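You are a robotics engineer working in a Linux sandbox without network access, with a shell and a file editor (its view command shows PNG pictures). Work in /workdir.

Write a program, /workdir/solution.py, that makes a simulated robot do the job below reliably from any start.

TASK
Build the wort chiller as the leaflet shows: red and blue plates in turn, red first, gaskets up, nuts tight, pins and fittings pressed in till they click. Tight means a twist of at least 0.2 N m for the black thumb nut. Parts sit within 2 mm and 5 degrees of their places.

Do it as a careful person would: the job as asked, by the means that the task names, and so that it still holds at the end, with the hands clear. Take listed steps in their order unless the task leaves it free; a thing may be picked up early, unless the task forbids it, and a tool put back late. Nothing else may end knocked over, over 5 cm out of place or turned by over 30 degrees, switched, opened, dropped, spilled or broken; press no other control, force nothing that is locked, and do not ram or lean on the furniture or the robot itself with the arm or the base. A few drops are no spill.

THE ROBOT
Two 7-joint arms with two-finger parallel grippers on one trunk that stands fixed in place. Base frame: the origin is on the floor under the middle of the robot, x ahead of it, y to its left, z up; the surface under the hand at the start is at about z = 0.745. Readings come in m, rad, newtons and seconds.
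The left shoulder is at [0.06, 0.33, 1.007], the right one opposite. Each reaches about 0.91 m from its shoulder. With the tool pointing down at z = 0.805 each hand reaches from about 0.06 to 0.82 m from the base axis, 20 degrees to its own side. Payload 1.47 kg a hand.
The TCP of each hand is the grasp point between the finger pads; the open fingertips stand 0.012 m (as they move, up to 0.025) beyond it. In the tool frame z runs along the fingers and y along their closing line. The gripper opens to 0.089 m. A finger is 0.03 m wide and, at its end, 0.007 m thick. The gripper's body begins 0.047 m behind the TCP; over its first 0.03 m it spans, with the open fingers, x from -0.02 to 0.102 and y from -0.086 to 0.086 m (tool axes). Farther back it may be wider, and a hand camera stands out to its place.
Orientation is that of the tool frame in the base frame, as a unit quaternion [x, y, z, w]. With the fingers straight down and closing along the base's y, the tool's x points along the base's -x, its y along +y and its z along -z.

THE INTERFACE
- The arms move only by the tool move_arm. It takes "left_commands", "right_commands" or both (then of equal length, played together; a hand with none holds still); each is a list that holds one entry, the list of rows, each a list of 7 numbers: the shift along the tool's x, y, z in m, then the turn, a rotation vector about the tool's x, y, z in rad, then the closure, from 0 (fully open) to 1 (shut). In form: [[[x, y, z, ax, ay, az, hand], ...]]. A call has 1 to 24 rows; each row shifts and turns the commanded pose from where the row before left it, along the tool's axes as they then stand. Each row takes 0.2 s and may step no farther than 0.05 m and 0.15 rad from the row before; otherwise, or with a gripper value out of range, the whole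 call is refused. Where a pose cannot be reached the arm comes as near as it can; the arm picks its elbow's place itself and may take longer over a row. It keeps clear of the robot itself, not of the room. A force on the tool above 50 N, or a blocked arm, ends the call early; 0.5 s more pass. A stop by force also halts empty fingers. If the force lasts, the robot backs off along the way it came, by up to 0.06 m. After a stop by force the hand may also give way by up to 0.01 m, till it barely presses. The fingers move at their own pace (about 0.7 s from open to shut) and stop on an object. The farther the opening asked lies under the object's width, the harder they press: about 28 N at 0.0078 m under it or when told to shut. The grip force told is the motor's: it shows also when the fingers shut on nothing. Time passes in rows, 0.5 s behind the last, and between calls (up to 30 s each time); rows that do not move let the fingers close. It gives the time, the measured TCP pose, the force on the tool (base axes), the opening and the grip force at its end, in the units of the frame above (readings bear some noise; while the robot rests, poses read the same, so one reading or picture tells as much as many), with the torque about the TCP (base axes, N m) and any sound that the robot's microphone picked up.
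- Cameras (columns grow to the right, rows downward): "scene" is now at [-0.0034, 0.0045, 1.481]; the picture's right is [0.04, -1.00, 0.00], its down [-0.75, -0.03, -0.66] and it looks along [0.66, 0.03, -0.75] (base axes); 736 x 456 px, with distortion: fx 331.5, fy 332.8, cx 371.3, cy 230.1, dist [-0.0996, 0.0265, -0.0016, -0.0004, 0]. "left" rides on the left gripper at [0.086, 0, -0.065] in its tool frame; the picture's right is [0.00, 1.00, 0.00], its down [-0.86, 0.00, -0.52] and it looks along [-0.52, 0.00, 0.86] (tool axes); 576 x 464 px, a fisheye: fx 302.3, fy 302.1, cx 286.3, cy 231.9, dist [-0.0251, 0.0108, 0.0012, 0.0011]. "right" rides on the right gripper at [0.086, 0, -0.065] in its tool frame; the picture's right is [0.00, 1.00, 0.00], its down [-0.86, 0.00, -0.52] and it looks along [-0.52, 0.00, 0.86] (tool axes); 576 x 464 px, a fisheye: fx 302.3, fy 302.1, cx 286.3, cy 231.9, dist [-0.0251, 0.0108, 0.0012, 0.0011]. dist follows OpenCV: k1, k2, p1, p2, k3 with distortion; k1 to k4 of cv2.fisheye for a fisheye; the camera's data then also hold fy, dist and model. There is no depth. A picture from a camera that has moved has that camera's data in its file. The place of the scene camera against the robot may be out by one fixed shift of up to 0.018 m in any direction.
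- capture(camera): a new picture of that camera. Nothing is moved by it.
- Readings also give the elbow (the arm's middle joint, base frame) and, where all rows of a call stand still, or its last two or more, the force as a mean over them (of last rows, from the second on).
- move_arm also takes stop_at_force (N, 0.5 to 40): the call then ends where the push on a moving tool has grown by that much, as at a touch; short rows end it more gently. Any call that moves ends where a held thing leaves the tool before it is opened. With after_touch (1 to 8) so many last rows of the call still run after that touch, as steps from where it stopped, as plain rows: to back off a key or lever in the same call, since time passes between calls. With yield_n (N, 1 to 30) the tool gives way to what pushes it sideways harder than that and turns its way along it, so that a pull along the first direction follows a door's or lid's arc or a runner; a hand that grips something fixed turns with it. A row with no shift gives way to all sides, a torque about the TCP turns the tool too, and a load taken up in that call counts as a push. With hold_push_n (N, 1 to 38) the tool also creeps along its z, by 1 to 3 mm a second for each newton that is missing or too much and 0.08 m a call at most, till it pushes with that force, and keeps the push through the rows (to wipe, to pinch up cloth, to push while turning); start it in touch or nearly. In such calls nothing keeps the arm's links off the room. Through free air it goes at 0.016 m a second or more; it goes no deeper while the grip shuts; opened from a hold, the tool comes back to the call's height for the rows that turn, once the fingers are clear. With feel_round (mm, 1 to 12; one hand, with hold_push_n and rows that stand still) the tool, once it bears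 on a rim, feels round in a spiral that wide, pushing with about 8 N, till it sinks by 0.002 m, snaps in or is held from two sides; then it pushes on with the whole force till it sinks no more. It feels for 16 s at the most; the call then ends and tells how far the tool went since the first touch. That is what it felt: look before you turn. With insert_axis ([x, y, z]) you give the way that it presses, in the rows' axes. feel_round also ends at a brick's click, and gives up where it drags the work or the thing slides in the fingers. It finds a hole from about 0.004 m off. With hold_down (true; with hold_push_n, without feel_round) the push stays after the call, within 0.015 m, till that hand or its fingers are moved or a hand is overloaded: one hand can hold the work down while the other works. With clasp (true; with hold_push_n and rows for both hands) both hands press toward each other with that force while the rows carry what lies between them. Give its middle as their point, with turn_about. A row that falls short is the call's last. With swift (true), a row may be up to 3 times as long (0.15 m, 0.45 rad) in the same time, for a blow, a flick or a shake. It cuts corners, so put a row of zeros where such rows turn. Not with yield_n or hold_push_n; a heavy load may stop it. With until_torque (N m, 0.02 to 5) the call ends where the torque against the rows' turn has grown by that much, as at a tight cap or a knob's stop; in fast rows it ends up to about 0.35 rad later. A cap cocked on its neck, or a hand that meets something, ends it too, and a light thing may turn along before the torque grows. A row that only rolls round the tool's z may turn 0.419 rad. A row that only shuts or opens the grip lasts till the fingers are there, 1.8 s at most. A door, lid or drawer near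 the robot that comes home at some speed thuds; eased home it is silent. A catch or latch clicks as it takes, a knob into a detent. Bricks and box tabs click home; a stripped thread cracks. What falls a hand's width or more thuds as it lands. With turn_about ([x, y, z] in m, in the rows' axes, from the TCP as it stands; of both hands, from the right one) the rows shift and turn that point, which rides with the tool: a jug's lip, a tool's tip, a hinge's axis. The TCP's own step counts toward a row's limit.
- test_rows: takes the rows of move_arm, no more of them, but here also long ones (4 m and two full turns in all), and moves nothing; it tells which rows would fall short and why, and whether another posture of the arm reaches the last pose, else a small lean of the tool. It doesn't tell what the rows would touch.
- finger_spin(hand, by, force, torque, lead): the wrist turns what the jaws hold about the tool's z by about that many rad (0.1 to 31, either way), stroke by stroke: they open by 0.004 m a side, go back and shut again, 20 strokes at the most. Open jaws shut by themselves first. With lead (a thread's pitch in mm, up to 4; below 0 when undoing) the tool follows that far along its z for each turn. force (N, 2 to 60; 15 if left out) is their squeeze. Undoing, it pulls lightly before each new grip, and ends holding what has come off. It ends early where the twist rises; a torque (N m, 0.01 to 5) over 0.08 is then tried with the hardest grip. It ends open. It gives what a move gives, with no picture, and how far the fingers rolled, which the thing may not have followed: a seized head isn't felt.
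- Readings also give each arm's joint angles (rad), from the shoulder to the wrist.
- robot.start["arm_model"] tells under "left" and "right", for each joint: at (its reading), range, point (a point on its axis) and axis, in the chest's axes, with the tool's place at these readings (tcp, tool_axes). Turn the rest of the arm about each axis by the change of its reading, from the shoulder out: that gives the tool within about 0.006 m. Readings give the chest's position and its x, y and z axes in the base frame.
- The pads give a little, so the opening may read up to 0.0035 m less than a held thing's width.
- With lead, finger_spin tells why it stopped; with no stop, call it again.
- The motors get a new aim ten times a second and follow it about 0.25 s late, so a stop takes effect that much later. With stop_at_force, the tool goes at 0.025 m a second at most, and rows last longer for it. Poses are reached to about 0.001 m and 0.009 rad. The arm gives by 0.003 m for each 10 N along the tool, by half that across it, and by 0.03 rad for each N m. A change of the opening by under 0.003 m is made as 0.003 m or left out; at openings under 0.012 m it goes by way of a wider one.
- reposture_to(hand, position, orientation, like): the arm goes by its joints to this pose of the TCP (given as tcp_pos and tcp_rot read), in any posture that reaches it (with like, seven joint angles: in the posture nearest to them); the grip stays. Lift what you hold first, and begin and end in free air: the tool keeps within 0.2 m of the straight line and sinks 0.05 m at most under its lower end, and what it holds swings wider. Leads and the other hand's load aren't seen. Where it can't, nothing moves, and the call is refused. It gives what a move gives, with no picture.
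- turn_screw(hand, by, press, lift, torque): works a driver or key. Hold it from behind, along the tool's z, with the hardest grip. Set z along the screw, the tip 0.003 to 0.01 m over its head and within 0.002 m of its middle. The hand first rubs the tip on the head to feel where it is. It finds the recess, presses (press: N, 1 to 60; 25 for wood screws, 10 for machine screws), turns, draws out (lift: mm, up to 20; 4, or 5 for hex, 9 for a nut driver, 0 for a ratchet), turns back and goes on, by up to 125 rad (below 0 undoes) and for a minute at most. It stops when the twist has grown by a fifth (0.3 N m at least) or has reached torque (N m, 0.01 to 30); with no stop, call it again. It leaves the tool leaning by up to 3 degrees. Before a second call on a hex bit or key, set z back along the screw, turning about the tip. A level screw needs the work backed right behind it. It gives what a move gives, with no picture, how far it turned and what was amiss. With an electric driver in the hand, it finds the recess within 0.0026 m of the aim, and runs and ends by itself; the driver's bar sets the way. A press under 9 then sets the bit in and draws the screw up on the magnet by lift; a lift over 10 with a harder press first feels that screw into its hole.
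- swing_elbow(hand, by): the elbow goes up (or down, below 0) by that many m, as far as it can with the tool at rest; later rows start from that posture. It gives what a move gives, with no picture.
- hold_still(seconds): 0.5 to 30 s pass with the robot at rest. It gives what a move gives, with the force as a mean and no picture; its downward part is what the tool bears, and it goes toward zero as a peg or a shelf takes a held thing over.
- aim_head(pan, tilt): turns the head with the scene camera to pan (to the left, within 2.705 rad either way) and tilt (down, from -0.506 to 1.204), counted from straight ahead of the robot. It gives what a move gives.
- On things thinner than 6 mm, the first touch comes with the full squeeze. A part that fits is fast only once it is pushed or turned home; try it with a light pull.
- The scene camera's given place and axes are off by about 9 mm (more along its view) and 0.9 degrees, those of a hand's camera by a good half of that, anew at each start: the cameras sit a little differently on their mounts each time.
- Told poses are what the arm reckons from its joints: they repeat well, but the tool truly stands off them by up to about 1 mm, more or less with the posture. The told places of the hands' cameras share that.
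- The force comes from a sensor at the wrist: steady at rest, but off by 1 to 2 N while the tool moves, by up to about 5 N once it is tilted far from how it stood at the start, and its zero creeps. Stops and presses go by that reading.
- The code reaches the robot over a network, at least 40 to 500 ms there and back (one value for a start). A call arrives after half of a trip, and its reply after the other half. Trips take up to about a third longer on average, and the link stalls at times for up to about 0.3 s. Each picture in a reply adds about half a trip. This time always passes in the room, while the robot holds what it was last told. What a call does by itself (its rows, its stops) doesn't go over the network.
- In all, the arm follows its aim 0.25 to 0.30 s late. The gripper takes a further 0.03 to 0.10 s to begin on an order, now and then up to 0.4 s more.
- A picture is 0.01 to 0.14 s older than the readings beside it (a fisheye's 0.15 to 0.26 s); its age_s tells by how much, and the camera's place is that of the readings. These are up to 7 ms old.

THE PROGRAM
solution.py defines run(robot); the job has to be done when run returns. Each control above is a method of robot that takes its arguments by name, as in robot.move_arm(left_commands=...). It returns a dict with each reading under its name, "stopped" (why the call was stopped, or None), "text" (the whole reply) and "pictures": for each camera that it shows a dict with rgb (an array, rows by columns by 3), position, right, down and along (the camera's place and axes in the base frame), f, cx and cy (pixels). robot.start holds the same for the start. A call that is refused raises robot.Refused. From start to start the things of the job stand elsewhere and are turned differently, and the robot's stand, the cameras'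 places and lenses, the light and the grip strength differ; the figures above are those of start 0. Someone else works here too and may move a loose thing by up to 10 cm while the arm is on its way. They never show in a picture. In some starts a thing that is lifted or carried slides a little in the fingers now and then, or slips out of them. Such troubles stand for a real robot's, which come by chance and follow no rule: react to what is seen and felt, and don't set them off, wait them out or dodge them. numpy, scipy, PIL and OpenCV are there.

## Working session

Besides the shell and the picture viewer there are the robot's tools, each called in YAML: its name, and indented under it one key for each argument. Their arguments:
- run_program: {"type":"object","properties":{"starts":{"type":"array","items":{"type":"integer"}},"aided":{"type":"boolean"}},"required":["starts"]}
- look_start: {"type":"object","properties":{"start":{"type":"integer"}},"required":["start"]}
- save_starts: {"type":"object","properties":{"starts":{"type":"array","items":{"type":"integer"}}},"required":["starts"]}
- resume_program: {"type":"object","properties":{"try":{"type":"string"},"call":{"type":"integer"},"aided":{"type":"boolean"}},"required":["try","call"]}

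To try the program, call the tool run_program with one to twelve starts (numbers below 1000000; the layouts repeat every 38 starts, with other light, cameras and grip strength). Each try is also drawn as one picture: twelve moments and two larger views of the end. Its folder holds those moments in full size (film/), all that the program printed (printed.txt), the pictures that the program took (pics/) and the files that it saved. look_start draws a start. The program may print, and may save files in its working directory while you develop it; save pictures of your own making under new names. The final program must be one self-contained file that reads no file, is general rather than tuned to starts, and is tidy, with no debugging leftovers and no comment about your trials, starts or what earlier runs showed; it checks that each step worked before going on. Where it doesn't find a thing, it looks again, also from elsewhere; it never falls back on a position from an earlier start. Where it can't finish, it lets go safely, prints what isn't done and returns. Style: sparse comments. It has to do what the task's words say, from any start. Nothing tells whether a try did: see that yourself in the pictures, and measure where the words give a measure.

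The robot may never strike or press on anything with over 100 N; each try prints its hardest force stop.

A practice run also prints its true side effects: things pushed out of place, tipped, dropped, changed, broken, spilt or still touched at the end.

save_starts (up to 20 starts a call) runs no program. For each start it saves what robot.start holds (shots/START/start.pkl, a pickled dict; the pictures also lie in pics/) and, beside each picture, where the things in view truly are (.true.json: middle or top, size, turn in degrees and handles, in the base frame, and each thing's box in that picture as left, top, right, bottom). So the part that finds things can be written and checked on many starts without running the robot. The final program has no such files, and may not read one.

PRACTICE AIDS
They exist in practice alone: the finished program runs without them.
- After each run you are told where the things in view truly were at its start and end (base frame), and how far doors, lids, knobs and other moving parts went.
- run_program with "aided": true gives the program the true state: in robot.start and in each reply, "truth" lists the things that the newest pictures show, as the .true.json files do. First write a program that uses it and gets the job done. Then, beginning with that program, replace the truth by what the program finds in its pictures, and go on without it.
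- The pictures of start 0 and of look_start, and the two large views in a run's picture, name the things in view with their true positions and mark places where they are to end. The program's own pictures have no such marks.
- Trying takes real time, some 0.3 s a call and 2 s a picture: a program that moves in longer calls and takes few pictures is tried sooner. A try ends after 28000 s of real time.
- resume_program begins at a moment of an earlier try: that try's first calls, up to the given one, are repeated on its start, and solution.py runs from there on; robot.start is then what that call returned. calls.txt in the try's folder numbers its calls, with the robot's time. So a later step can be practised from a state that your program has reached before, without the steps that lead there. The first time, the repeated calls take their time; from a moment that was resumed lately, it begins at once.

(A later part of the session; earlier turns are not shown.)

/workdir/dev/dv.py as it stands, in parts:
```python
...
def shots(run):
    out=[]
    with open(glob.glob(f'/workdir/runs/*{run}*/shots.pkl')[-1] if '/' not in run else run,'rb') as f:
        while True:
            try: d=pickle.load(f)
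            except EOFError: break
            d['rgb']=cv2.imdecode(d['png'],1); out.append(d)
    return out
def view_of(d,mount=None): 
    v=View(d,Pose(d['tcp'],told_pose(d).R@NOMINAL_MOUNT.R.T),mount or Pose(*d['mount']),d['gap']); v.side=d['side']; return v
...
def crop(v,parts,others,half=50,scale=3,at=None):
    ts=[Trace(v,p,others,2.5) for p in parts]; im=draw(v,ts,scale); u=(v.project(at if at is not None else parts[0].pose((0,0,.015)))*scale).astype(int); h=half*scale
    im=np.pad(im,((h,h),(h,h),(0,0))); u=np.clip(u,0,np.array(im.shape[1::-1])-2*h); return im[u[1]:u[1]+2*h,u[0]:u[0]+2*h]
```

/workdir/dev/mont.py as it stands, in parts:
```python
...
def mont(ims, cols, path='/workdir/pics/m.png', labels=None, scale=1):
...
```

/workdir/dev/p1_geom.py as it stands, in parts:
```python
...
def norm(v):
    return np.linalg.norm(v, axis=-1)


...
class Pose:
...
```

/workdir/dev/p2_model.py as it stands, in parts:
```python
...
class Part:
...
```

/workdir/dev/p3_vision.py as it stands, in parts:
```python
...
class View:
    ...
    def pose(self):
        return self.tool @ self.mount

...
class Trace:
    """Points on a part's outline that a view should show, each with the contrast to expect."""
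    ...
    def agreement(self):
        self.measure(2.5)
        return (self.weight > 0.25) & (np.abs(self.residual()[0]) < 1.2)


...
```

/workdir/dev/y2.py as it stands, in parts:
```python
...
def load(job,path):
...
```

```bash
cd /workdir/runs; cut -c1-200 017_start79/log.txt | grep -v '^ *fit .* plate v.*tilt0.0' | head -190
```

```text
== 0 finding the parts call 0 t 0
== 1 a guide pin call 37 t 59
   plan left pin [0.6282 0.2408 0.7511] lean 0 cant 0
   fit pin v[12] q0.77 p[0.6278 0.2411 0.751 ] d[-0.1  0.1 -0.1] dyaw-0.0 tilt0.1
   fit pin v[13] q0.73 p[0.6276 0.2415 0.7509] d[-0.2  0.5 -0.1] dyaw-0.0 tilt0.1
   take True gap 7.9 F[-0.2  0.  -0.6]
   fit pin v[14] q0.86 p[0.6993 0.0607 0.7953] d[ 0.6 -0.5  0.3] dyaw0.0 tilt1.8
   fit base v[14] q0.89 p[0.6651 0.0054 0.7449] d[ 0.2 -0.4 -0.1] dyaw0.1 tilt0.1
   #55 move_arm >> stopped in row 1 (left hand): FORCE
   lower 10: left 4.5 F[-0.2  0.1  1.4] gap 7.9
   lower 15: left 4.5 F[-3.2  1.5  7.3] gap 7.9
   lower 15: left 4.4 F[-6.6  3.  13.6] gap 7.9
   lower 15: left 3.6 F[-8.1  3.5 18.5] gap 7.9
   lower 15: left -0.8 F[-5.9  1.8 18.5] gap 7.9
   release: off [ 0.7 -0.6 -0.1] F[ 5.6 -3.7 -1.6]
   fit pin v[15] q0.74 p[0.6982 0.0615 0.7592] d[-0.7  0.6  2.5] dyaw0.0 tilt0.1
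   fit base v[15] q0.86 p[0.6649 0.0053 0.7448] d[-0.1 -0.1 -0.2] dyaw-0.1 tilt0.1
   fit pin v[15] q0.68 p[0.699  0.0607 0.7567] d[ 0.2 -0.1  0. ] dyaw0.0 tilt2.2
   #77 move_arm >> heard: snap | stops so far: 1, the hardest at 50 N | stopped in row 2 (left hand): the force on the tool passed its limit at 50 N (the readings are from after the stop); the command
   lower 22: left [0.7015 0.0598 0.8371] F[-0.8  0.2  1.1] gap 0.0
   #78 move_arm >> stops so far: 1, the hardest at 50 N
== 2 a guide pin call 78 t 120
   plan left pin [0.6352 0.2958 0.7511] lean 0 cant 0
   #79 move_arm >> stops so far: 1, the hardest at 50 N
   #80 reposture_to >> stops so far: 1, the hardest at 50 N
   #81 move_arm >> stops so far: 1, the hardest at 50 N
   #82 hold_still >> stops so far: 1, the hardest at 50 N
   fit pin v[16] q0.59 p[0.6358 0.2956 0.7509] d[-0.   0.  -0.1] dyaw-0.0 tilt0.0
   #84 move_arm >> stops so far: 1, the hardest at 50 N
   #85 hold_still >> stops so far: 1, the hardest at 50 N
   fit pin v[17] q0.68 p[0.6353 0.2963 0.7509] d[-0.5  0.6 -0. ] dyaw-0.0 tilt0.0
   #87 move_arm >> stops so far: 1, the hardest at 50 N
   #88 move_arm >> stops so far: 1, the hardest at 50 N
   #89 move_arm >> stops so far: 1, the hardest at 50 N
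   #90 move_arm >> stops so far: 1, the hardest at 50 N
   take True gap 7.9 F[-0.5  0.1 -0.1]
   #91 reposture_to >> stops so far: 1, the hardest at 50 N
   #92 move_arm >> stops so far: 1, the hardest at 50 N
   #93 hold_still >> stops so far: 1, the hardest at 50 N
   fit pin v[18] q0.86 p[ 0.6321 -0.0507  0.795 ] d[ 0.8 -0.6  0.2] dyaw0.0 tilt2.0
   fit base v[18] q0.89 p[0.6648 0.0057 0.7447] d[-0.1  0.3 -0.3] dyaw-0.3 tilt0.1
   fit pin v[18] q1.00 p[0.6989 0.0608 0.7569] d[-0.2 -0.   0. ] dyaw-0.0 tilt1.9
   #95 move_arm >> stops so far: 1, the hardest at 50 N
   #96 hold_still >> stops so far: 1, the hardest at 50 N
   #97 move_arm >> stops so far: 1, the hardest at 50 N | stopped in row 1 (left hand): FORCE
   lower 10: left 4.5 F[-0.2 -0.5  0.8] gap 7.9
   #98 move_arm >> stops so far: 1, the hardest at 50 N
   lower 15: left 4.5 F[-3.   1.6  7.1] gap 7.9
   #99 move_arm >> stops so far: 1, the hardest at 50 N
   lower 15: left 4.4 F[-6.   3.6 13.4] gap 7.9
   #100 move_arm >> stops so far: 1, the hardest at 50 N
   lower 15: left 3.8 F[-6.7  3.9 17.6] gap 7.9
   #101 move_arm >> stops so far: 1, the hardest at 50 N
   lower 15: left -0.4 F[-5.1  2.9 18.2] gap 7.9
   #102 move_arm >> stops so far: 1, the hardest at 50 N
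   #103 move_arm >> stops so far: 1, the hardest at 50 N
   #104 hold_still >> stops so far: 1, the hardest at 50 N
   #105 move_arm >> stops so far: 1, the hardest at 50 N
   #106 hold_still >> stops so far: 1, the hardest at 50 N
   #107 move_arm >> stops so far: 1, the hardest at 50 N
   #108 hold_still >> stops so far: 1, the hardest at 50 N
   release: off [ 0.6 -0.5  0.2] F[ 4.8 -3.8 -1.5]
   #109 move_arm >> stops so far: 1, the hardest at 50 N
   #110 move_arm >> stops so far: 1, the hardest at 50 N
   #111 hold_still >> stops so far: 1, the hardest at 50 N
   fit pin v[19] q0.88 p[ 0.6299 -0.0494  0.7584] d[-0.8  0.3  1.8] dyaw-0.0 tilt0.2
   fit base v[19] q0.92 p[0.6647 0.0056 0.7445] d[-0.1 -0.1 -0.5] dyaw0.0 tilt0.1
   fit pin v[19] q1.00 p[0.6988 0.0607 0.7566] d[ 0.  0. -0.] dyaw0.0 tilt1.7
   fit pin v[19] q0.80 p[ 0.6307 -0.0498  0.7564] d[ 0.2 -0.1  0. ] dyaw-0.0 tilt1.9
   #113 move_arm >> stops so far: 1, the hardest at 50 N
   #114 move_arm >> stops so far: 1, the hardest at 50 N
   #115 hold_still >> stops so far: 1, the hardest at 50 N
   #116 move_arm >> stops so far: 1, the hardest at 50 N
   #117 hold_still >> stops so far: 1, the hardest at 50 N
   #118 move_arm >> stops so far: 1, the hardest at 50 N
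   #119 hold_still >> stops so far: 1, the hardest at 50 N
   #120 move_arm >> heard: snap | stops so far: 2, the hardest at 50 N | stopped in row 1 (left hand): the force on the tool passed its limit at 50 N (the readings are from after the stop); the comman
   lower 22: left [ 0.6334 -0.0512  0.8372] F[-0.4  0.4  1.1] gap 0.0
   #121 move_arm >> stops so far: 2, the hardest at 50 N
== 3 plate 1 call 121 t 172
   plan left red plate [0.7598 0.2019 0.7606] lean 8 cant 0
   #122 move_arm >> stops so far: 2, the hardest at 50 N
   #123 reposture_to >> stops so far: 2, the hardest at 50 N
   #124 move_arm >> stops so far: 2, the hardest at 50 N
   #125 hold_still >> stops so far: 2, the hardest at 50 N
   fit red plate v[20] q0.99 p[0.7599 0.2018 0.7605] d[0. 0. 0.] dyaw0.0 tilt0.2
   #127 move_arm >> stops so far: 2, the hardest at 50 N
   #128 hold_still >> stops so far: 2, the hardest at 50 N
   fit red plate v[21] q0.94 p[0.7596 0.2018 0.7607] d[-0.3 -0.   0.2] dyaw-0.0 tilt0.1
   #130 move_arm >> stops so far: 2, the hardest at 50 N
   #131 move_arm >> stops so far: 2, the hardest at 50 N
   #132 move_arm >> stops so far: 2, the hardest at 50 N
   #133 move_arm >> stops so far: 2, the hardest at 50 N
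   take True gap 51.8 F[-0.1 -0.2 -1.2]
   #134 reposture_to >> stops so far: 2, the hardest at 50 N
   #135 move_arm >> stops so far: 2, the hardest at 50 N
   #136 hold_still >> stops so far: 2, the hardest at 50 N
   fit red plate v[22] q0.98 p[0.5796 0.0582 0.8558] d[-0.   0.   0.1] dyaw-0.1 tilt0.6
   fit base v[22] q0.86 p[0.6651 0.0051 0.7452] d[ 0.4 -0.4  0.2] dyaw0.1 tilt0.0
   fit pin v[22] q1.00 p[0.6991 0.0606 0.7571] d[-0.   0.2  0. ] dyaw-0.0 tilt0.9
   fit pin v[22] q1.00 p[ 0.6312 -0.0503  0.7572] d[-0.  0.  0.] dyaw-0.0 tilt1.4
   #138 move_arm >> stops so far: 2, the hardest at 50 N
   #139 move_arm >> stops so far: 2, the hardest at 50 N
   #140 hold_still >> stops so far: 2, the hardest at 50 N
   #141 move_arm >> stops so far: 2, the hardest at 50 N | stopped in row 3 (left hand): FORCE
   release: off [ 0.2 -0.8  2.8] F[0.  0.  0.6]
   #142 move_arm >> stops so far: 2, the hardest at 50 N
   #143 move_arm >> stops so far: 2, the hardest at 50 N
   #144 hold_still >> stops so far: 2, the hardest at 50 N
   fit red plate v[23] q0.99 p[0.6651 0.0046 0.7694] d[-0.1 -0.6  0.2] dyaw-0.2 tilt0.1
   fit base v[23] q0.80 p[0.6645 0.0052 0.7447] d[-0.6  0.1 -0.3] dyaw0.1 tilt0.1
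   fit pin v[23] q0.00 p[0.6983 0.0608 0.7566] d[-0.1  0.   0. ] dyaw-0.0 tilt1.6
   fit pin v[23] q1.00 p[ 0.6307 -0.0501  0.7568] d[-0.   0.2  0. ] dyaw0.0 tilt1.3
== 4 plate 2 call 145 t 205
   plan left blue plate [0.77   0.2859 0.7605] lean 8 cant 0
   #146 reposture_to >> stops so far: 2, the hardest at 50 N
   #147 move_arm >> stops so far: 2, the hardest at 50 N
   #148 hold_still >> stops so far: 2, the hardest at 50 N
   fit blue plate v[24] q0.99 p[0.7703 0.2862 0.7608] d[0.  0.  0.1] dyaw0.0 tilt0.3
   #150 move_arm >> stops so far: 2, the hardest at 50 N
   #151 hold_still >> stops so far: 2, the hardest at 50 N
   fit blue plate v[25] q0.95 p[0.7698 0.2861 0.761 ] d[-0.5 -0.1  0.1] dyaw-0.0 tilt0.2
   #153 move_arm >> stops so far: 2, the hardest at 50 N
   #154 move_arm >> stops so far: 2, the hardest at 50 N
   #155 move_arm >> stops so far: 2, the hardest at 50 N
   #156 move_arm >> stops so far: 2, the hardest at 50 N
   take True gap 51.8 F[ 0.1  0.1 -1.4]
   #157 reposture_to >> stops so far: 2, the hardest at 50 N
   #158 move_arm >> stops so far: 2, the hardest at 50 N
   #159 hold_still >> stops so far: 2, the hardest at 50 N
   fit blue plate v[26] q0.98 p[0.5793 0.0576 0.8558] d[-0.1 -0.  -0.1] dyaw-0.1 tilt0.6
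   fit base v[26] q0.85 p[0.6651 0.005  0.7449] d[ 0.6 -0.3 -0.1] dyaw-0.1 tilt0.0
   fit pin v[26] q1.00 p[0.699  0.0604 0.7569] d[-0.  0.  0.] dyaw-0.0 tilt1.3
   fit pin v[26] q0.00 p[ 0.6312 -0.0503  0.757 ] d[ 0.  0. -0.] dyaw-0.0 tilt1.5
   #161 move_arm >> stops so far: 2, the hardest at 50 N
   #162 move_arm >> stops so far: 2, the hardest at 50 N
   #163 hold_still >> stops so far: 2, the hardest at 50 N
   #164 move_arm >> stops so far: 2, the hardest at 50 N
   #165 hold_still >> stops so far: 2, the hardest at 50 N
   #166 move_arm >> stops so far: 2, the hardest at 50 N
   #167 hold_still >> stops so far: 2, the hardest at 50 N
   #168 move_arm >> stops so far: 2, the hardest at 50 N
   #169 move_arm >> stops so far: 2, the hardest at 50 N | stopped in row 2 (left hand): FORCE
   release: off [ 0.  -0.4  1.2] F[-0.3 -0.2  0. ]
   #170 move_arm >> stops so far: 2, the hardest at 50 N
   #171 move_arm >> stops so far: 2, the hardest at 50 N
   #172 hold_still >> stops so far: 2, the hardest at 50 N
   fit base v[27] q0.79 p[0.6646 0.0052 0.7447] d[-0.5  0.3 -0.3] dyaw0.2 tilt0.1
   fit pin v[27] q0.00 p[0.6983 0.0608 0.7566] d[-0.  0.  0.] dyaw-0.0 tilt1.8
   fit pin v[27] q1.00 p[ 0.6308 -0.0501  0.7567] d[-0.  0. -0.] dyaw0.0 tilt1.6
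== 5 plate 3 call 173 t 243
   plan left red plate [0.7804 0.3705 0.7606] lean 8 cant 0
   #174 reposture_to >> stops so far: 2, the hardest at 50 N
   #175 move_arm >> stops so far: 2, the hardest at 50 N
   #176 hold_still >> stops so far: 2, the hardest at 50 N
   fit red plate v[28] q0.99 p[0.7805 0.3705 0.7606] d[0.  0.  0.1] dyaw0.0 tilt0.1
   #178 move_arm >> stops so far: 2, the hardest at 50 N
   #179 hold_still >> stops so far: 2, the hardest at 50 N
   fit red plate v[29] q0.94 p[0.7802 0.3707 0.7608] d[-0.4  0.1  0.2] dyaw-0.0 tilt0.1
   #181 move_arm >> stops so far: 2, the hardest at 50 N
   #182 move_arm >> stops so far: 2, the hardest at 50 N
   #183 move_arm >> stops so far: 2, the hardest at 50 N
   #184 move_arm >> stops so far: 2, the hardest at 50 N
   take True gap 51.8 F[ 0.3 -0.3 -1.4]
   #185 reposture_to >> stops so far: 2, the hardest at 50 N
   #186 move_arm >> stops so far: 2, the hardest at 50 N
   #187 hold_still >> stops so far: 2, the hardest at 50 N
   fit red plate v[30] q0.98 p[0.579  0.0571 0.8556] d[-0.1 -0.1 -0.1] dyaw-0.1 tilt0.3
   fit base v[30] q0.86 p[0.6651 0.0051 0.745 ] d[ 0.5 -0.1 -0. ] dyaw-0.1 tilt0.0
   fit pin v[30] q0.97 p[0.699  0.0606 0.757 ] d[-0.   0.1  0. ] dyaw-0.0 tilt1.8
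   fit pin v[30] q0.00 p[ 0.6312 -0.0501  0.757 ] d[ 0.  0. -0.] dyaw-0.0 tilt1.7
   #189 move_arm >> stops so far: 2, the hardest at 50 N
   #190 move_arm >> stops so far: 2, the hardest at 50 N
   #191 hold_still >> stops so far: 2, the hardest at 50 N
   #192 move_arm >> stops so far: 2, the hardest at 50 N | stopped in row 2 (left hand): FORCE
   release: off [0.6 0.1 0.7] F[-0.5  0.3  0.3]
   #193 move_arm >> stops so far: 2, the hardest at 50 N
   #194 move_arm >> stops so far: 2, the hardest at 50 N
   #195 hold_still >> stops so far: 2, the hardest at 50 N
   fit red plate v[31] q0.99 p[0.6656 0.0054 0.7781] d[0.6 0.3 0.1] dyaw0.2 tilt0.1
   fit base v[31] q0.80 p[0.6646 0.0054 0.7445] d[-0.5  0.3 -0.5] dyaw0.1 tilt0.1
   fit pin v[31] q0.00 p[0.6984 0.0609 0.7564] d[-0. -0.  0.] dyaw0.0 tilt2.0
   fit pin v[31] q0.97 p[ 0.6307 -0.0499  0.7566] d[-0.  0. -0.] dyaw0.0 tilt1.8
== 6 plate 4 call 196 t 274
   plan left blue plate [0.7906 0.4546 0.7606] lean 15 cant 0
   #197 reposture_to >> stops so far: 2, the hardest at 50 N
   #198 move_arm >> stops so far: 2, the hardest at 50 N
   #199 hold_still >> stops so far: 2, the hardest at 50 N
   fit blue plate v[32] q0.99 p[0.7906 0.4551 0.7607] d[-0.   0.   0.1] dyaw0.0 tilt0.3
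   #201 move_arm >> stops so far: 2, the hardest at 50 N
```

View /workdir/runs/017_start79/film.png

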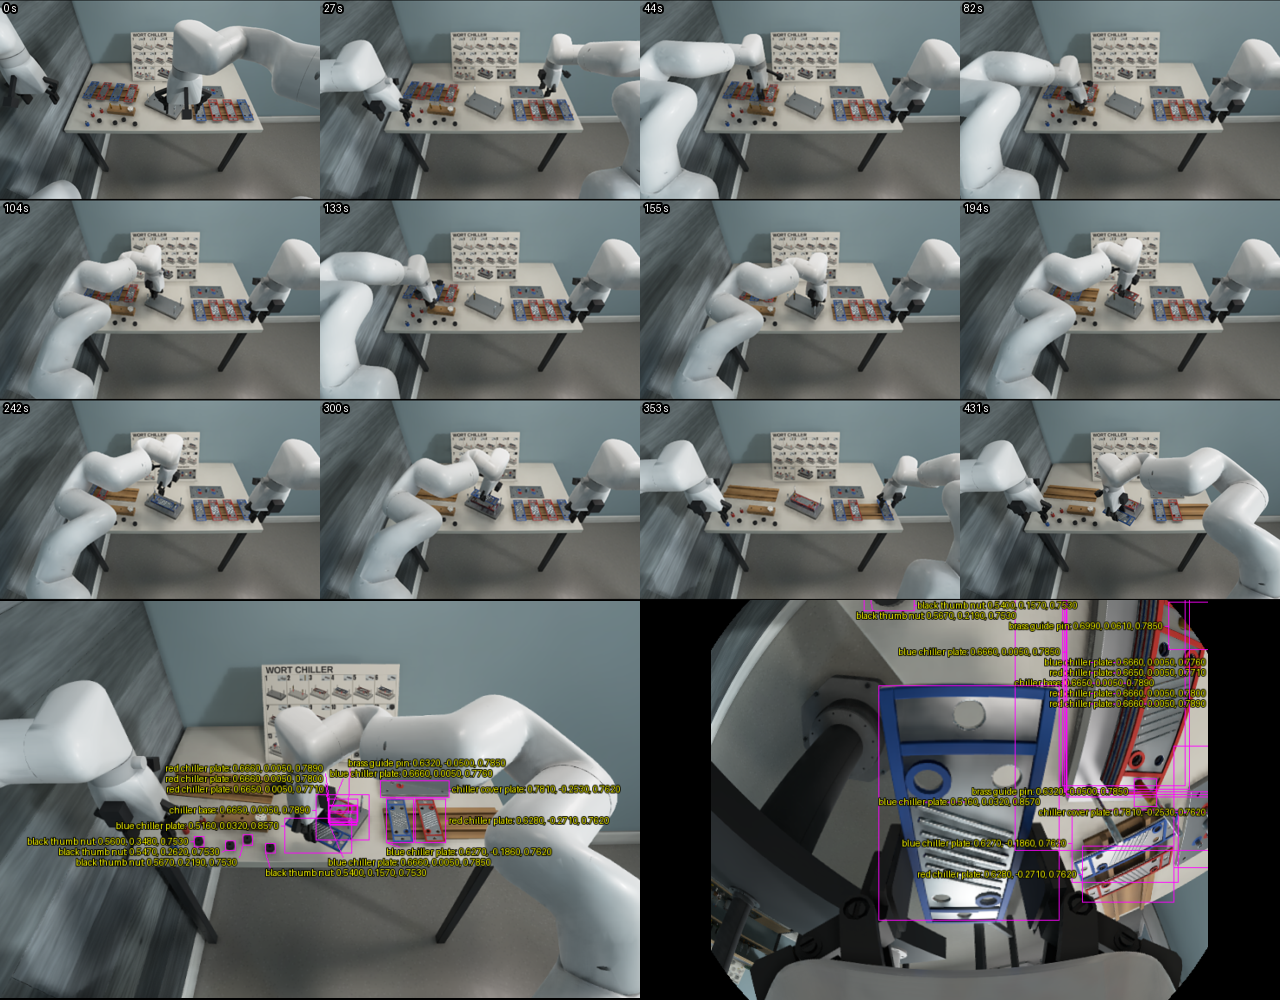

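```bash
cd /workdir/runs; f(){ grep -v '>> stops so far: [0-9]*, the hardest at [0-9]* N$' $1 | cut -c1-170; }; f 017_start79/log.txt | sed -n '/== 7 plate 5/,$p' | head -70; echo ......; f 017_start112/log.txt | sed -n '/== 8 plate 6/,$p' | head -30
```

```text
== 7 plate 5 call 223 t 313
   plan right red plate [ 0.6276 -0.3563  0.7604] lean 0 cant 0
   fit red plate v[36] q0.99 p[ 0.6276 -0.3563  0.7605] d[0.  0.  0.1] dyaw0.0 tilt0.3
   fit red plate v[37] q0.98 p[ 0.6273 -0.3565  0.7606] d[-0.3 -0.2  0.1] dyaw0.0 tilt0.1
   take True gap 51.8 F[ 0.3 -0.1 -1.8]
   fit red plate v[38] q0.96 p[0.5623 0.068  0.857 ] d[0.1 0.  0. ] dyaw0.0 tilt0.2
   fit base v[38] q0.88 p[0.6656 0.0052 0.7447] d[ 0.9 -0.  -0.3] dyaw-0.0 tilt0.0
   fit pin v[38] q1.00 p[0.6995 0.0608 0.7567] d[-0.  0.  0.] dyaw0.0 tilt2.7
   fit pin v[38] q0.00 p[ 0.6316 -0.05    0.7567] d[0.1 0.  0. ] dyaw-0.0 tilt1.9
   #242 move_arm >> stops so far: 2, the hardest at 50 N | stopped in row 2 (right hand): FORCE
   release: off [0.3 0.2 1.3] F[0.8 0.2 0.4]
   fit red plate v[39] q0.99 p[0.6659 0.0057 0.7875] d[0.3 0.4 0.8] dyaw-0.2 tilt0.1
   fit base v[39] q0.75 p[0.6644 0.0057 0.7447] d[-1.2  0.5 -0.3] dyaw0.2 tilt0.1
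   fit pin v[39] q0.00 p[0.698  0.0613 0.7567] d[-0.1 -0.  -0. ] dyaw0.0 tilt3.0
   fit pin v[39] q1.00 p[ 0.6306 -0.0497  0.7567] d[-0. -0. -0.] dyaw0.0 tilt2.0
== 8 plate 6 call 246 t 343
   plan right blue plate [ 0.6278 -0.4412  0.7607] lean 0 cant 0
   fit blue plate v[40] q0.99 p[ 0.6277 -0.4413  0.7609] d[0.  0.  0.1] dyaw0.0 tilt0.2
   fit blue plate v[41] q0.99 p[ 0.6275 -0.4414  0.7607] d[-0.2 -0.1 -0.2] dyaw0.0 tilt0.1
   take True gap 51.8 F[ 0.8  0.4 -0.8]
   fit blue plate v[42] q0.95 p[0.5619 0.0684 0.8555] d[-0.  -0.1 -0.1] dyaw-0.1 tilt0.4
   fit base v[42] q0.87 p[0.6657 0.005  0.7443] d[ 1.2 -0.6 -0.7] dyaw-0.4 tilt0.1
   fit pin v[42] q0.77 p[0.6995 0.0606 0.7563] d[-0.1  0.1  0. ] dyaw0.0 tilt4.3
   fit pin v[42] q0.00 p[ 0.6315 -0.0501  0.7563] d[0. 0. 0.] dyaw-0.0 tilt2.0
   #269 move_arm >> stops so far: 2, the hardest at 50 N | stopped in row 2 (right hand): FORCE
   wiggle: left 21.2 F[ 0.2 -0.4  4.6]
   #271 move_arm >> stops so far: 2, the hardest at 50 N | stopped in row 1 (right hand): FORCE
   fit blue plate v[43] q0.47 p[0.5636 0.0665 0.8594] d[-0.2 -1.7  3.8] dyaw1.4 tilt3.5
   fit blue plate v[43] q0.32 p[0.563  0.0663 0.8575] d[-0.4 -1.5  1.9] dyaw1.4 tilt1.7
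   fit blue plate v[43] q0.96 p[0.5637 0.0682 0.857 ] d[-0.3 -0.5  1.3] dyaw0.1 tilt8.6
   fit base v[43] q0.87 p[0.6648 0.0054 0.7448] d[-0.9  0.4 -0.2] dyaw-0.2 tilt0.2
   fit pin v[43] q0.69 p[0.6988 0.0608 0.7568] d[-0.1  0.1  0. ] dyaw-0.0 tilt5.4
   fit pin v[43] q0.00 p[ 0.6303 -0.0496  0.7568] d[-0.1 -0.   0. ] dyaw0.0 tilt2.9
   #277 move_arm >> right hand out of reach, approached as far as the arm can: row 4 (row 4: the arm is stretched; short by 0.017 m and 0.017 rad) | stops so far: 2, the 
   #278 move_arm >> right hand out of reach, approached as far as the arm can: row 1 (row 1: the arm is stretched; short by 0.03 m and 0.017 rad) | stops so far: 2, the h
   #282 move_arm >> right hand out of reach, approached as far as the arm can: row 1 (row 1: the arm is stretched; short by 0.005 m and 0.017 rad) | stops so far: 2, the 
   #285 move_arm >> right hand out of reach, approached as far as the arm can: row 2 (row 2: the arm is stretched; short by 0.01 m and 0.017 rad) | stops so far: 2, the h
   #286 move_arm >> right hand out of reach, approached as far as the arm can: row 1 (row 1: the arm is stretched; short by 0.004 m and 0.0 rad) | stops so far: 2, the ha
   wiggle: left 32.5 F[ 0.4  0.1 -1.5]
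   #287 move_arm >> right hand out of reach, approached as far as the arm can: row 1 (row 1: the arm is stretched; short by 0.006 m and 0.017 rad) | stops so far: 2, the 
   #288 move_arm >> right hand out of reach, approached as far as the arm can: row 1 (row 1: the arm is stretched; short by 0.037 m and 0.0 rad) | stops so far: 2, the ha
   #289 move_arm >> right hand out of reach, approached as far as the arm can: row 1 (row 1: the arm is stretched; short by 0.022 m and 0.0 rad) | stops so far: 2, the ha
   fit blue plate v[44] q0.93 p[0.5631 0.0687 0.8556] d[ 0.  -0.1 -0. ] dyaw0.0 tilt0.1
   fit base v[44] q0.00 p[0.6652 0.0052 0.745 ] d[ 0.4 -0.2  0. ] dyaw0.0 tilt0.5
   TROUBLE Trouble('the base is not where it was') at [0.5642 0.0708 0.8745]
   fit blue plate v[45] q0.93 p[0.564  0.0683 0.8563] d[0. 0. 0.] dyaw-0.0 tilt0.1
   fit base v[45] q0.00 p[0.6652 0.0052 0.745 ] d[ 0. -0.  0.] dyaw0.0 tilt1.1
   TROUBLE Trouble('the base is not where it was') at [0.5651 0.0704 0.8752]
   fit blue plate v[46] q0.91 p[0.5629 0.0668 0.8559] d[-0.  0.  0.] dyaw-0.0 tilt0.1
   fit base v[46] q0.00 p[0.6652 0.0052 0.745 ] d[0. 0. 0.] dyaw0.0 tilt2.7
   TROUBLE Trouble('the base is not where it was') at [0.564  0.0689 0.8748]
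   fit blue plate v[47] q0.92 p[0.5571 0.0597 0.8562] d[ 0. -0. -0.] dyaw0.0 tilt0.1
   fit base v[47] q0.00 p[0.6652 0.0052 0.745 ] d[ 0.  0. -0.] dyaw0.0 tilt6.6
   TROUBLE Trouble('the base is not where it was') at [0.5582 0.0618 0.8751]
   fit blue plate v[48] q0.92 p[0.5157 0.0323 0.8558] d[-0.  0. -0.] dyaw0.0 tilt0.1
   fit base v[48] q0.00 p[0.6652 0.0052 0.745 ] d[0. 0. 0.] dyaw0.0 tilt16.0
Traceback (most recent call last):
  File "solution.py", line 1428, in run
    try: job.attempt(step)
         ~~~~~~~~~~~^^^^^^
  File "solution.py", line 1322, in attempt
    step()
    ~~~~^^
  File "solution.py", line 1191, in stack
    self.sight(arm, seat, clear + 0.022)
    ~~~~~~~~~~^^^^^^^^^^^^^^^^^^^^^^^^^^
  File "solution.py", line 1171, in sight
    self.locate(arm, view)
    ~~~~~~~~~~~^^^^^^^^^^^
  File "solution.py", line 1127, in locate
......
== 8 plate 6 call 246 t 368
   plan right blue plate [ 0.5868 -0.4341  0.7605] lean 0 cant 0
   fit blue plate v[42] q0.99 p[ 0.5869 -0.4342  0.7608] d[0.  0.  0.1] dyaw-0.0 tilt0.1
   fit blue plate v[43] q0.99 p[ 0.5869 -0.4342  0.7606] d[-0.  -0.  -0.2] dyaw-0.0 tilt0.1
   take True gap 52.2 F[ 0.1 -0.2 -1.1]
   fit blue plate v[44] q0.97 p[ 0.559  -0.0406  0.8557] d[-0.1  0.  -0.2] dyaw0.2 tilt0.2
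   fit base v[44] q0.91 p[0.6659 0.0146 0.7444] d[ 0.2  1.3 -0.6] dyaw-0.3 tilt1.1
   fit pin v[44] q1.00 p[0.6367 0.0724 0.7565] d[-0. -0.  0.] dyaw-0.0 tilt5.0
   fit pin v[44] q0.87 p[ 0.6947 -0.0435  0.7564] d[-0.   0.1 -0. ] dyaw-0.0 tilt3.6
   #265 move_arm >> stopped in row 2 (right hand): FORCE
   release: off [0.4 0.4 1.6] F[ 0.2 -0.4  0.5]
   fit blue plate v[45] q0.99 p[0.666  0.0156 0.7908] d[ 0.1  1.  -0.1] dyaw-0.2 tilt1.9
   fit base v[45] q0.86 p[0.6652 0.0141 0.745 ] d[-0.6 -0.4 -0. ] dyaw-0.4 tilt2.7
   fit pin v[45] q0.00 p[0.6365 0.0715 0.7571] d[-0.  0.  0.] dyaw0.0 tilt8.8
   fit pin v[45] q0.00 p[ 0.6936 -0.0435  0.757 ] d[-0.  0.  0.] dyaw0.0 tilt7.6
   TROUBLE Trouble('the blue plate does not lie flat') at [0.6662 0.0146 0.8904]
Traceback (most recent call last):
  File "solution.py", line 1428, in run
    try: job.attempt(step)
         ~~~~~~~~~~~^^^^^^
  File "solution.py", line 1321, in attempt
    self.recover(trouble)
    ~~~~~~~~~~~~^^^^^^^^^
  File "solution.py", line 1402, in rec
    def rec(s,t): log('   TROUBLE',repr(t),'at',s.active.pose.p); print(STAGE[0],repr(t)); return _rec(s,t)
                                                                                                  ~~~~^^^^^
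  File "solution.py", line 1314, in recover
    raise trouble
  File "solution.py", line 1319, in attempt
    return step()
```

```bash
cd /workdir/runs; f(){ grep -v '>> stops so far: [0-9]*, the hardest at [0-9]* N$' $1 | cut -c1-170; }; f 017_start85/log.txt | sed -n '/== 1 a guide/,$p' | grep -v 'plate v.*q0.9' | head -110
```

```text
== 1 a guide pin call 37 t 64
   plan left pin [0.6212 0.3302 0.7508] lean 0 cant 0
   fit pin v[12] q0.76 p[0.6208 0.3306 0.7507] d[-0.1  0.  -0.1] dyaw-0.0 tilt0.1
   fit pin v[13] q0.84 p[0.6199 0.3305 0.7505] d[-0.8 -0.1 -0.1] dyaw-0.0 tilt0.1
   take True gap 8.1 F[ 0.1 -0.1 -0.2]
   fit pin v[14] q0.81 p[0.6566 0.0776 0.7942] d[ 1.3 -0.   0.1] dyaw-0.0 tilt2.2
   fit base v[14] q0.82 p[0.6606 0.012  0.7448] d[-0.1 -0.5 -0.2] dyaw0.1 tilt0.0
   #60 move_arm >> stopped in row 1 (left hand): FORCE
   lower 10: left 4.5 F[ 0.9 -0.4 -0.1] gap 8.1
   lower 15: left 4.5 F[-3.2  1.4  7.3] gap 8.1
   lower 15: left 4.3 F[-6.3  2.8 13.6] gap 8.1
   lower 15: left 3.3 F[-8.3  4.1 18.5] gap 8.1
   lower 15: left -0.3 F[-6.   3.6 19.9] gap 8.1
   release: off [ 0.2 -0.1  0.2] F[ 4.8 -1.2 -1.6]
   fit pin v[15] q0.90 p[0.6548 0.0767 0.759 ] d[-0.8 -0.1  2.2] dyaw0.0 tilt0.2
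   fit base v[15] q0.77 p[0.6606 0.0118 0.7446] d[-0.1 -0.1 -0.4] dyaw0.2 tilt0.0
   fit pin v[15] q0.84 p[0.6557 0.0766 0.7565] d[ 0.3 -0.   0. ] dyaw0.0 tilt2.9
   #83 move_arm >> heard: snap | stopped in row 2 (left hand): FORCE
   lower 22: left [0.6625 0.0752 0.8371] F[-0.7  0.1  1.3] gap 0.0
== 2 a guide pin call 84 t 142
   plan left pin [0.6279 0.2757 0.751 ] lean 8 cant 0
   fit pin v[16] q0.87 p[0.6274 0.2759 0.7509] d[-0.  -0.  -0.1] dyaw-0.0 tilt0.1
   fit pin v[17] q0.93 p[0.627  0.2755 0.7508] d[-0.4 -0.3 -0.1] dyaw-0.0 tilt0.1
   take True gap 7.5 F[-0.3 -0.3 -0.3]
   fit pin v[18] q0.96 p[ 0.6663 -0.0532  0.7946] d[ 1.1  0.2 -0. ] dyaw0.0 tilt1.7
   fit base v[18] q0.84 p[0.6607 0.0117 0.7443] d[ 0.2 -0.2 -0.7] dyaw-0.3 tilt0.0
   fit pin v[18] q1.00 p[0.6559 0.0764 0.7564] d[-0.3 -0.1 -0. ] dyaw-0.0 tilt0.8
   lower 10: left 4.2 F[-2.9  1.7  7.4] gap 7.5
   #108 move_arm >> heard: snap
   lower 15: left 0.2 F[-2.8  2.   8.8] gap 7.5
   release: off [ 0.5 -0.   0.2] F[ 0.2 -0.2  0.2]
   fit pin v[19] q0.82 p[ 0.6655 -0.0532  0.7551] d[-0.1 -0.1 -1.2] dyaw-0.0 tilt0.0
   fit base v[19] q0.84 p[0.6609 0.0118 0.7446] d[ 0.2  0.1 -0.4] dyaw0.0 tilt0.1
   fit pin v[19] q1.00 p[0.656  0.0765 0.7566] d[ 0. -0.  0.] dyaw0.0 tilt1.0
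   fit pin v[19] q0.85 p[ 0.6657 -0.0531  0.7565] d[-0.1 -0.  -0. ] dyaw0.0 tilt0.6
== 3 plate 1 call 115 t 185
   plan left red plate [0.764  0.3398 0.7604] lean 8 cant 0
   take True gap 51.9 F[ 0.6 -0.4 -1.6]
   fit red plate v[22] q0.84 p[0.5417 0.0028 0.8549] d[ 0.2  0.1 -0.6] dyaw0.1 tilt0.6
   fit base v[22] q0.91 p[0.6604 0.0119 0.7453] d[-0.5  0.   0.3] dyaw-0.1 tilt0.0
   fit pin v[22] q1.00 p[0.6555 0.0767 0.7573] d[-0.1  0.1  0. ] dyaw-0.0 tilt1.5
   fit pin v[22] q1.00 p[ 0.665  -0.053   0.7573] d[-0.2 -0.   0. ] dyaw0.0 tilt2.7
   #135 move_arm >> stopped in row 3 (left hand): FORCE
   release: off [ 0.6 -0.1  1.6] F[ 0.1 -0.6 -0.1]
   fit red plate v[23] q1.00 p[0.6613 0.0117 0.7689] d[ 0.9 -0.2 -0.4] dyaw-0.4 tilt0.2
   fit base v[23] q0.89 p[0.6616 0.0124 0.7446] d[ 1.1  0.5 -0.4] dyaw0.3 tilt0.0
   fit pin v[23] q0.97 p[0.6565 0.0771 0.7567] d[ 0.1 -0.1  0. ] dyaw0.0 tilt1.0
   fit pin v[23] q0.00 p[ 0.6664 -0.0525  0.7566] d[ 0. -0.  0.] dyaw0.0 tilt2.6
== 4 plate 2 call 139 t 220
   plan left blue plate [0.7625 0.4248 0.76  ] lean 8 cant 0
   take True gap 51.9 F[ 0.4 -0.4 -1.3]
   fit blue plate v[26] q0.80 p[0.5423 0.0025 0.855 ] d[ 0.2 -0.2 -0.6] dyaw0.3 tilt0.6
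   fit base v[26] q0.90 p[0.6604 0.0121 0.7454] d[-1.1 -0.3  0.4] dyaw-0.2 tilt0.0
   fit pin v[26] q0.95 p[0.6555 0.0769 0.7574] d[-0.1  0.  -0. ] dyaw-0.0 tilt1.8
   fit pin v[26] q0.95 p[ 0.6653 -0.0528  0.7573] d[ 0.2 -0.  -0. ] dyaw0.0 tilt0.3
   #163 move_arm >> stopped in row 2 (left hand): FORCE
   release: off [ 1.1 -0.  -0.1] F[ 0.7 -0.4 -0.2]
   fit base v[27] q0.86 p[0.6614 0.0123 0.7445] d[ 1.   0.2 -0.5] dyaw0.1 tilt0.0
   fit pin v[27] q0.94 p[0.6563 0.0769 0.7566] d[ 0.  -0.1  0. ] dyaw0.0 tilt1.6
   fit pin v[27] q0.00 p[ 0.6666 -0.0526  0.7565] d[ 0.1  0.  -0. ] dyaw0.0 tilt1.3
== 5 plate 3 call 167 t 261
   plan left red plate [0.7664 0.1698 0.7605] lean 8 cant 0
   take True gap 51.9 F[ 0.3 -0.3 -1.7]
   fit base v[30] q0.88 p[0.6617 0.0122 0.7447] d[ 0.2 -0.1 -0.3] dyaw-0.2 tilt0.0
   fit pin v[30] q1.00 p[0.6568 0.0769 0.7567] d[ 0. -0. -0.] dyaw0.0 tilt1.7
   fit pin v[30] q0.97 p[ 0.6665 -0.0527  0.7566] d[ 0.  0. -0.] dyaw0.0 tilt0.3
   #190 move_arm >> stopped in row 2 (left hand): FORCE
   wiggle: left 29.5 F[-0.3 -0.4 -1.3]
   #192 move_arm >> stopped in row 1 (left hand): FORCE
   TROUBLE Slipped('the red plate slipped out of the hand') at [0.6636 0.0164 0.8286]
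Traceback (most recent call last):
  File "solution.py", line 1319, in attempt
    return step()
  File "solution.py", line 1201, in stack
    arm.move(down, stop_at_force=6, yield_n=1.5)
    ~~~~~~~~^^^^^^^^^^^^^^^^^^^^^^^^^^^^^^^^^^^^
  File "solution.py", line 697, in move
    self.read(self.send([[*s.p, *log_rot(s.R), self.closure] for s in steps], **options), piece[-1])
    ~~~~~~~~~^^^^^^^^^^^^^^^^^^^^^^^^^^^^^^^^^^^^^^^^^^^^^^^^^^^^^^^^^^^^^^^^^^^^^^^^^^^^^^^^^^^^^^^
  File "solution.py", line 671, in read
    raise Slipped(f'the {self.load.kind} slipped out of the hand')
<run_path>.Slipped: the red plate slipped out of the hand

During handling of the above exception, another exception occurred:

Traceback (most recent call last):
  File "solution.py", line 1428, in run
    try: job.attempt(step)
         ~~~~~~~~~~~^^^^^^
  File "solution.py", line 1321, in attempt
    self.recover(trouble)
    ~~~~~~~~~~~~^^^^^^^^^
  File "solution.py", line 1402, in rec
    def rec(s,t): log('   TROUBLE',repr(t),'at',s.active.pose.p); print(STAGE[0],repr(t)); return _rec(s,t)
                                                                                                  ~~~~^^^^^
  File "solution.py", line 1310, in recover
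    self.restock([arm.look()], place)
    ~~~~~~~~~~~~^^^^^^^^^^^^^^^^^^^^^
  File "solution.py", line 989, in restock
    raise Trouble('not found: ' + ', '.join(self.lacking()))
<run_path>.Trouble: not found: red plate
```

```bash
cd /workdir/dev; cat > t18.py <<'EOF'
from dv import *
import pickle
def loadst(path):
    class U(pickle.Unpickler):
        def persistent_load(s,i):
            a=pickle.loads(i[1]); return Pose(*a) if i[0]=='pose' else Part(a[0],Pose(*a[1:]))
    return U(open(path,'rb')).load()
if __name__=='__main__':
    for k in range(1,9):
        d=loadst(f'/workdir/runs/017_start79/state_{k}.pkl'); R=d['built'][0].pose.R; print(k,np.abs(R.T@R-np.eye(3)).max())
    S=shots('017_start85')
    for i in (27,29,30,31):
        print(i,S[i]['name'],S[i]['tcp'],[(t['name'][:9],t['centre'],t.get('yaw'),t.get('tilt')) for t in S[i]['truth'] if norm(np.array(t['centre'][:2])-[.66,.01])<.13 and 'cover' not in t['name']])
    mont([S[i]['rgb'] for i in (27,30,31)],3) if 0 else cv2.imwrite('/workdir/pics/m.png',np.hstack([S[i]['rgb'] for i in (27,30,31)])[...,::-1])
EOF
python t18.py; grep -n 'plate v\[30\]' ../runs/017_start85/log.txt; sed -n '186,194p' ../runs/017_start85/calls.txt | cut -c1-400
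```

```text
1 3.3306690738754696e-16
2 1.1213252548714081e-14
3 4.030427430177504e-13
4 1.4487174331741295e-11
5 5.214352909242167e-10
6 1.878049352113166e-08
7 6.763197743425578e-07
8 2.4314974085045512e-05
27 4 plate 2 [0.661 0.016 0.892] [('chiller b', [0.661, 0.012, 0.789], -86.0, 0), ('red chill', [0.661, 0.012, 0.771], -86.0, 0), ('blue chil', [0.661, 0.012, 0.776], -86.0, 0), ('brass gui', [0.657, 0.077, 0.785], -87.0, 2), ('brass gui', [0.666, -0.053, 0.785], -85.0, 1), ('black thu', [0.55, 0.079, 0.753], -120.0, 0)]
29 5 plate 3 [0.763 0.17  0.808] [('chiller b', [0.661, 0.012, 0.789], -86.0, 0), ('red chill', [0.661, 0.012, 0.771], -86.0, 0), ('blue chil', [0.661, 0.012, 0.776], -86.0, 0), ('brass gui', [0.657, 0.077, 0.785], -87.0, 2), ('brass gui', [0.666, -0.053, 0.785], -85.0, 1), ('black thu', [0.55, 0.079, 0.753], -120.0, 0)]
30 5 plate 3 [0.542 0.006 0.877] [('chiller b', [0.661, 0.012, 0.789], -86.0, 0), ('red chill', [0.542, 0.003, 0.853], -85.0, 3), ('red chill', [0.661, 0.012, 0.771], -86.0, 0), ('blue chil', [0.661, 0.012, 0.776], -86.0, 0), ('brass gui', [0.657, 0.077, 0.785], -87.0, 2), ('brass gui', [0.666, -0.053, 0.785], -85.0, 1), ('black thu', [0.55, 0.079, 0.753], -120.0, 0)]
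31 5 plate 3 [0.663 0.016 0.881] [('chiller b', [0.661, 0.012, 0.789], -86.0, 0), ('red chill', [0.706, 0.037, 0.773], -39.0, 20), ('red chill', [0.661, 0.012, 0.771], -86.0, 0), ('blue chil', [0.662, 0.012, 0.776], -86.0, 0), ('brass gui', [0.657, 0.076, 0.785], -87.0, 3), ('brass gui', [0.667, -0.053, 0.785], -86.0, 2), ('black thu', [0.55, 0.079, 0.753], -120.0, 0)]
72:   fit red plate v[30] q0.90 p[0.5421 0.0033 0.8512] d[ 0.1  0.1 -4.5] dyaw0.1 tilt3.0
186 288.8 s move_arm
187 290.1 s hold_still
188 291.2 s move_arm
189 292.5 s hold_still
190 294.0 s move_arm
191 297.9 s move_arm
192 299.4 s move_arm
193 300.6 s move_arm
194 302.3 s move_arm
```

View /workdir/pics/m.png

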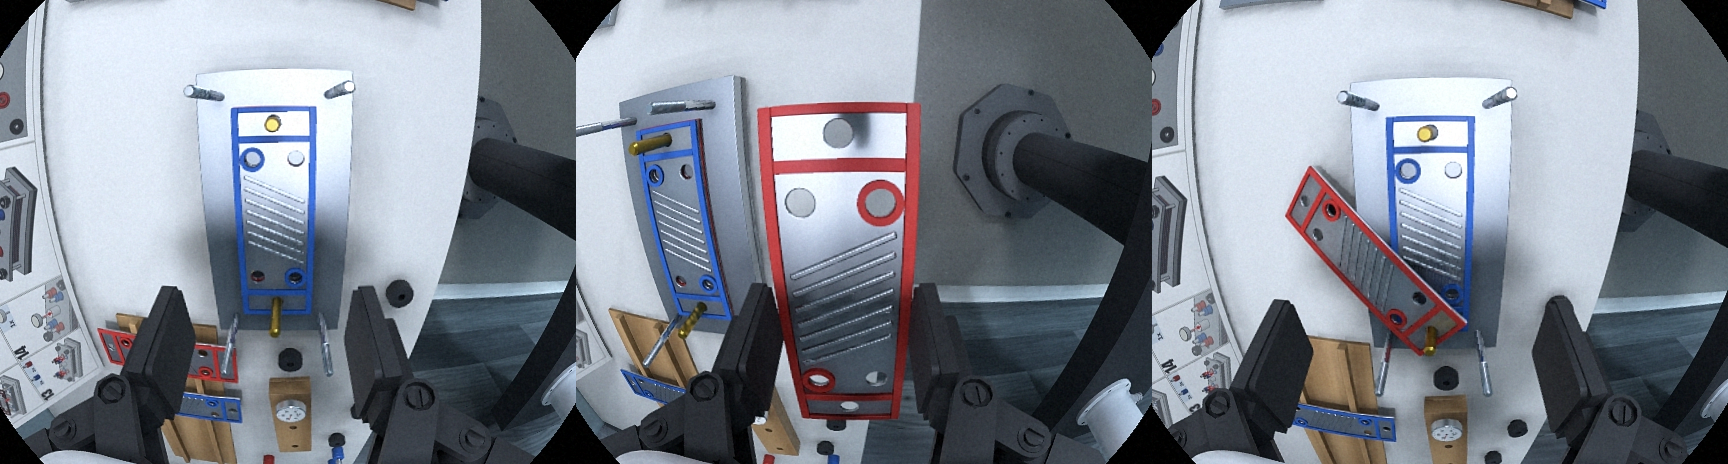

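```bash
cd /workdir/runs; for r in 010 011 012; do echo "== $r"; wc -l ${r}_start0/printed.txt; grep -i -n 'spin\|twist\|torque\|tight' ${r}_start0/printed.txt | cut -c1-330 | head -24; done
```

```text
== 010
22 010_start0/printed.txt
11:   #20 finger_spin >> fingers rolled: 6.283 | strokes: 3
12:spin {'by': 6.28, 'lead': 1.0} l [0.6222 0.0804 0.8551] err [0. 0. 0.] [0. 0. 0.] F [ 0.3 -0.1 -0.1] gap 0.0356
14:   #24 finger_spin >> fingers rolled: 12.566 | strokes: 5
15:spin {'by': 12.56, 'lead': 1.0} l [0.6211 0.0802 0.8537] err [0. 0. 0.] [0. 0. 0.] F [ 0.2 -0.2 -0.3] gap 0.0361
17:   #28 finger_spin >> fingers rolled: 8.535 | strokes: 4 | stopped: the grip shut on nothing
18:spin {'by': 31, 'lead': 1.0, 'torque': 0.3} l [0.6213 0.0803 0.8581] err [0. 0. 0.] [0. 0. 0.] F [ 0.1  0.2 -0.1] gap 0.0
== 011
84 011_start0/printed.txt
2:   #5 finger_spin >> fingers rolled: 12.008 | strokes: 5
3:spin {'by': 12, 'lead': 2.6, 'torque': 0.3} l [0.6214 0.0794 0.842 ] err [0. 0. 0.] [0. 0. 0.] F [ 0.2 -0.2 -0.1] gap 0.0356
30:   #86 move_arm >> stopped in row 14 (left hand): the torque grew by the amount asked; the commanded pose is now the measured one
51:   #138 move_arm >> stopped in row 15 (left hand): the torque grew by the amount asked; the commanded pose is now the measured one
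79:   #222 move_arm >> stopped in row 12 (left hand): the torque grew by the amount asked; the commanded pose is now the measured one
== 012
84 012_start0/printed.txt
```

```bash
cd /workdir/dev; cat > t19.py <<'EOF'
from t18 import *
ims=[]
for run,k,idx in (('017_start85',5,(27,30)),('017_start79',5,(27,30)),('017_start112',6,(33,36))):
    S=shots(run); d=loadst(f'/workdir/runs/{run}/state_{k}.pkl'); things=d['built']
    for i in idx:
        v=view_of(S[i])
        for p in things:
            if p.kind=='pin':
                t=Trace(v,p,things); print(run,i,len(t),t.agreement().mean() if len(t) else 0)
                ims.append(crop(v,[p],things,25,6,at=p.pose((0,0,.045))))
cv2.imwrite('/workdir/pics/m.png',np.vstack([np.hstack(ims[i:i+4]) for i in (0,4,8)])[...,::-1])
EOF
python t19.py
```

```text
017_start85 27 34 0.9411764705882353
017_start85 27 8 0.25
017_start85 30 18 0.8888888888888888
017_start85 30 38 0.9736842105263158
017_start79 27 12 1.0
017_start79 27 35 1.0
017_start79 30 35 0.8285714285714286
017_start79 30 11 1.0
017_start112 33 32 0.90625
017_start112 33 8 0.875
017_start112 36 21 0.9523809523809523
017_start112 36 34 0.5
```

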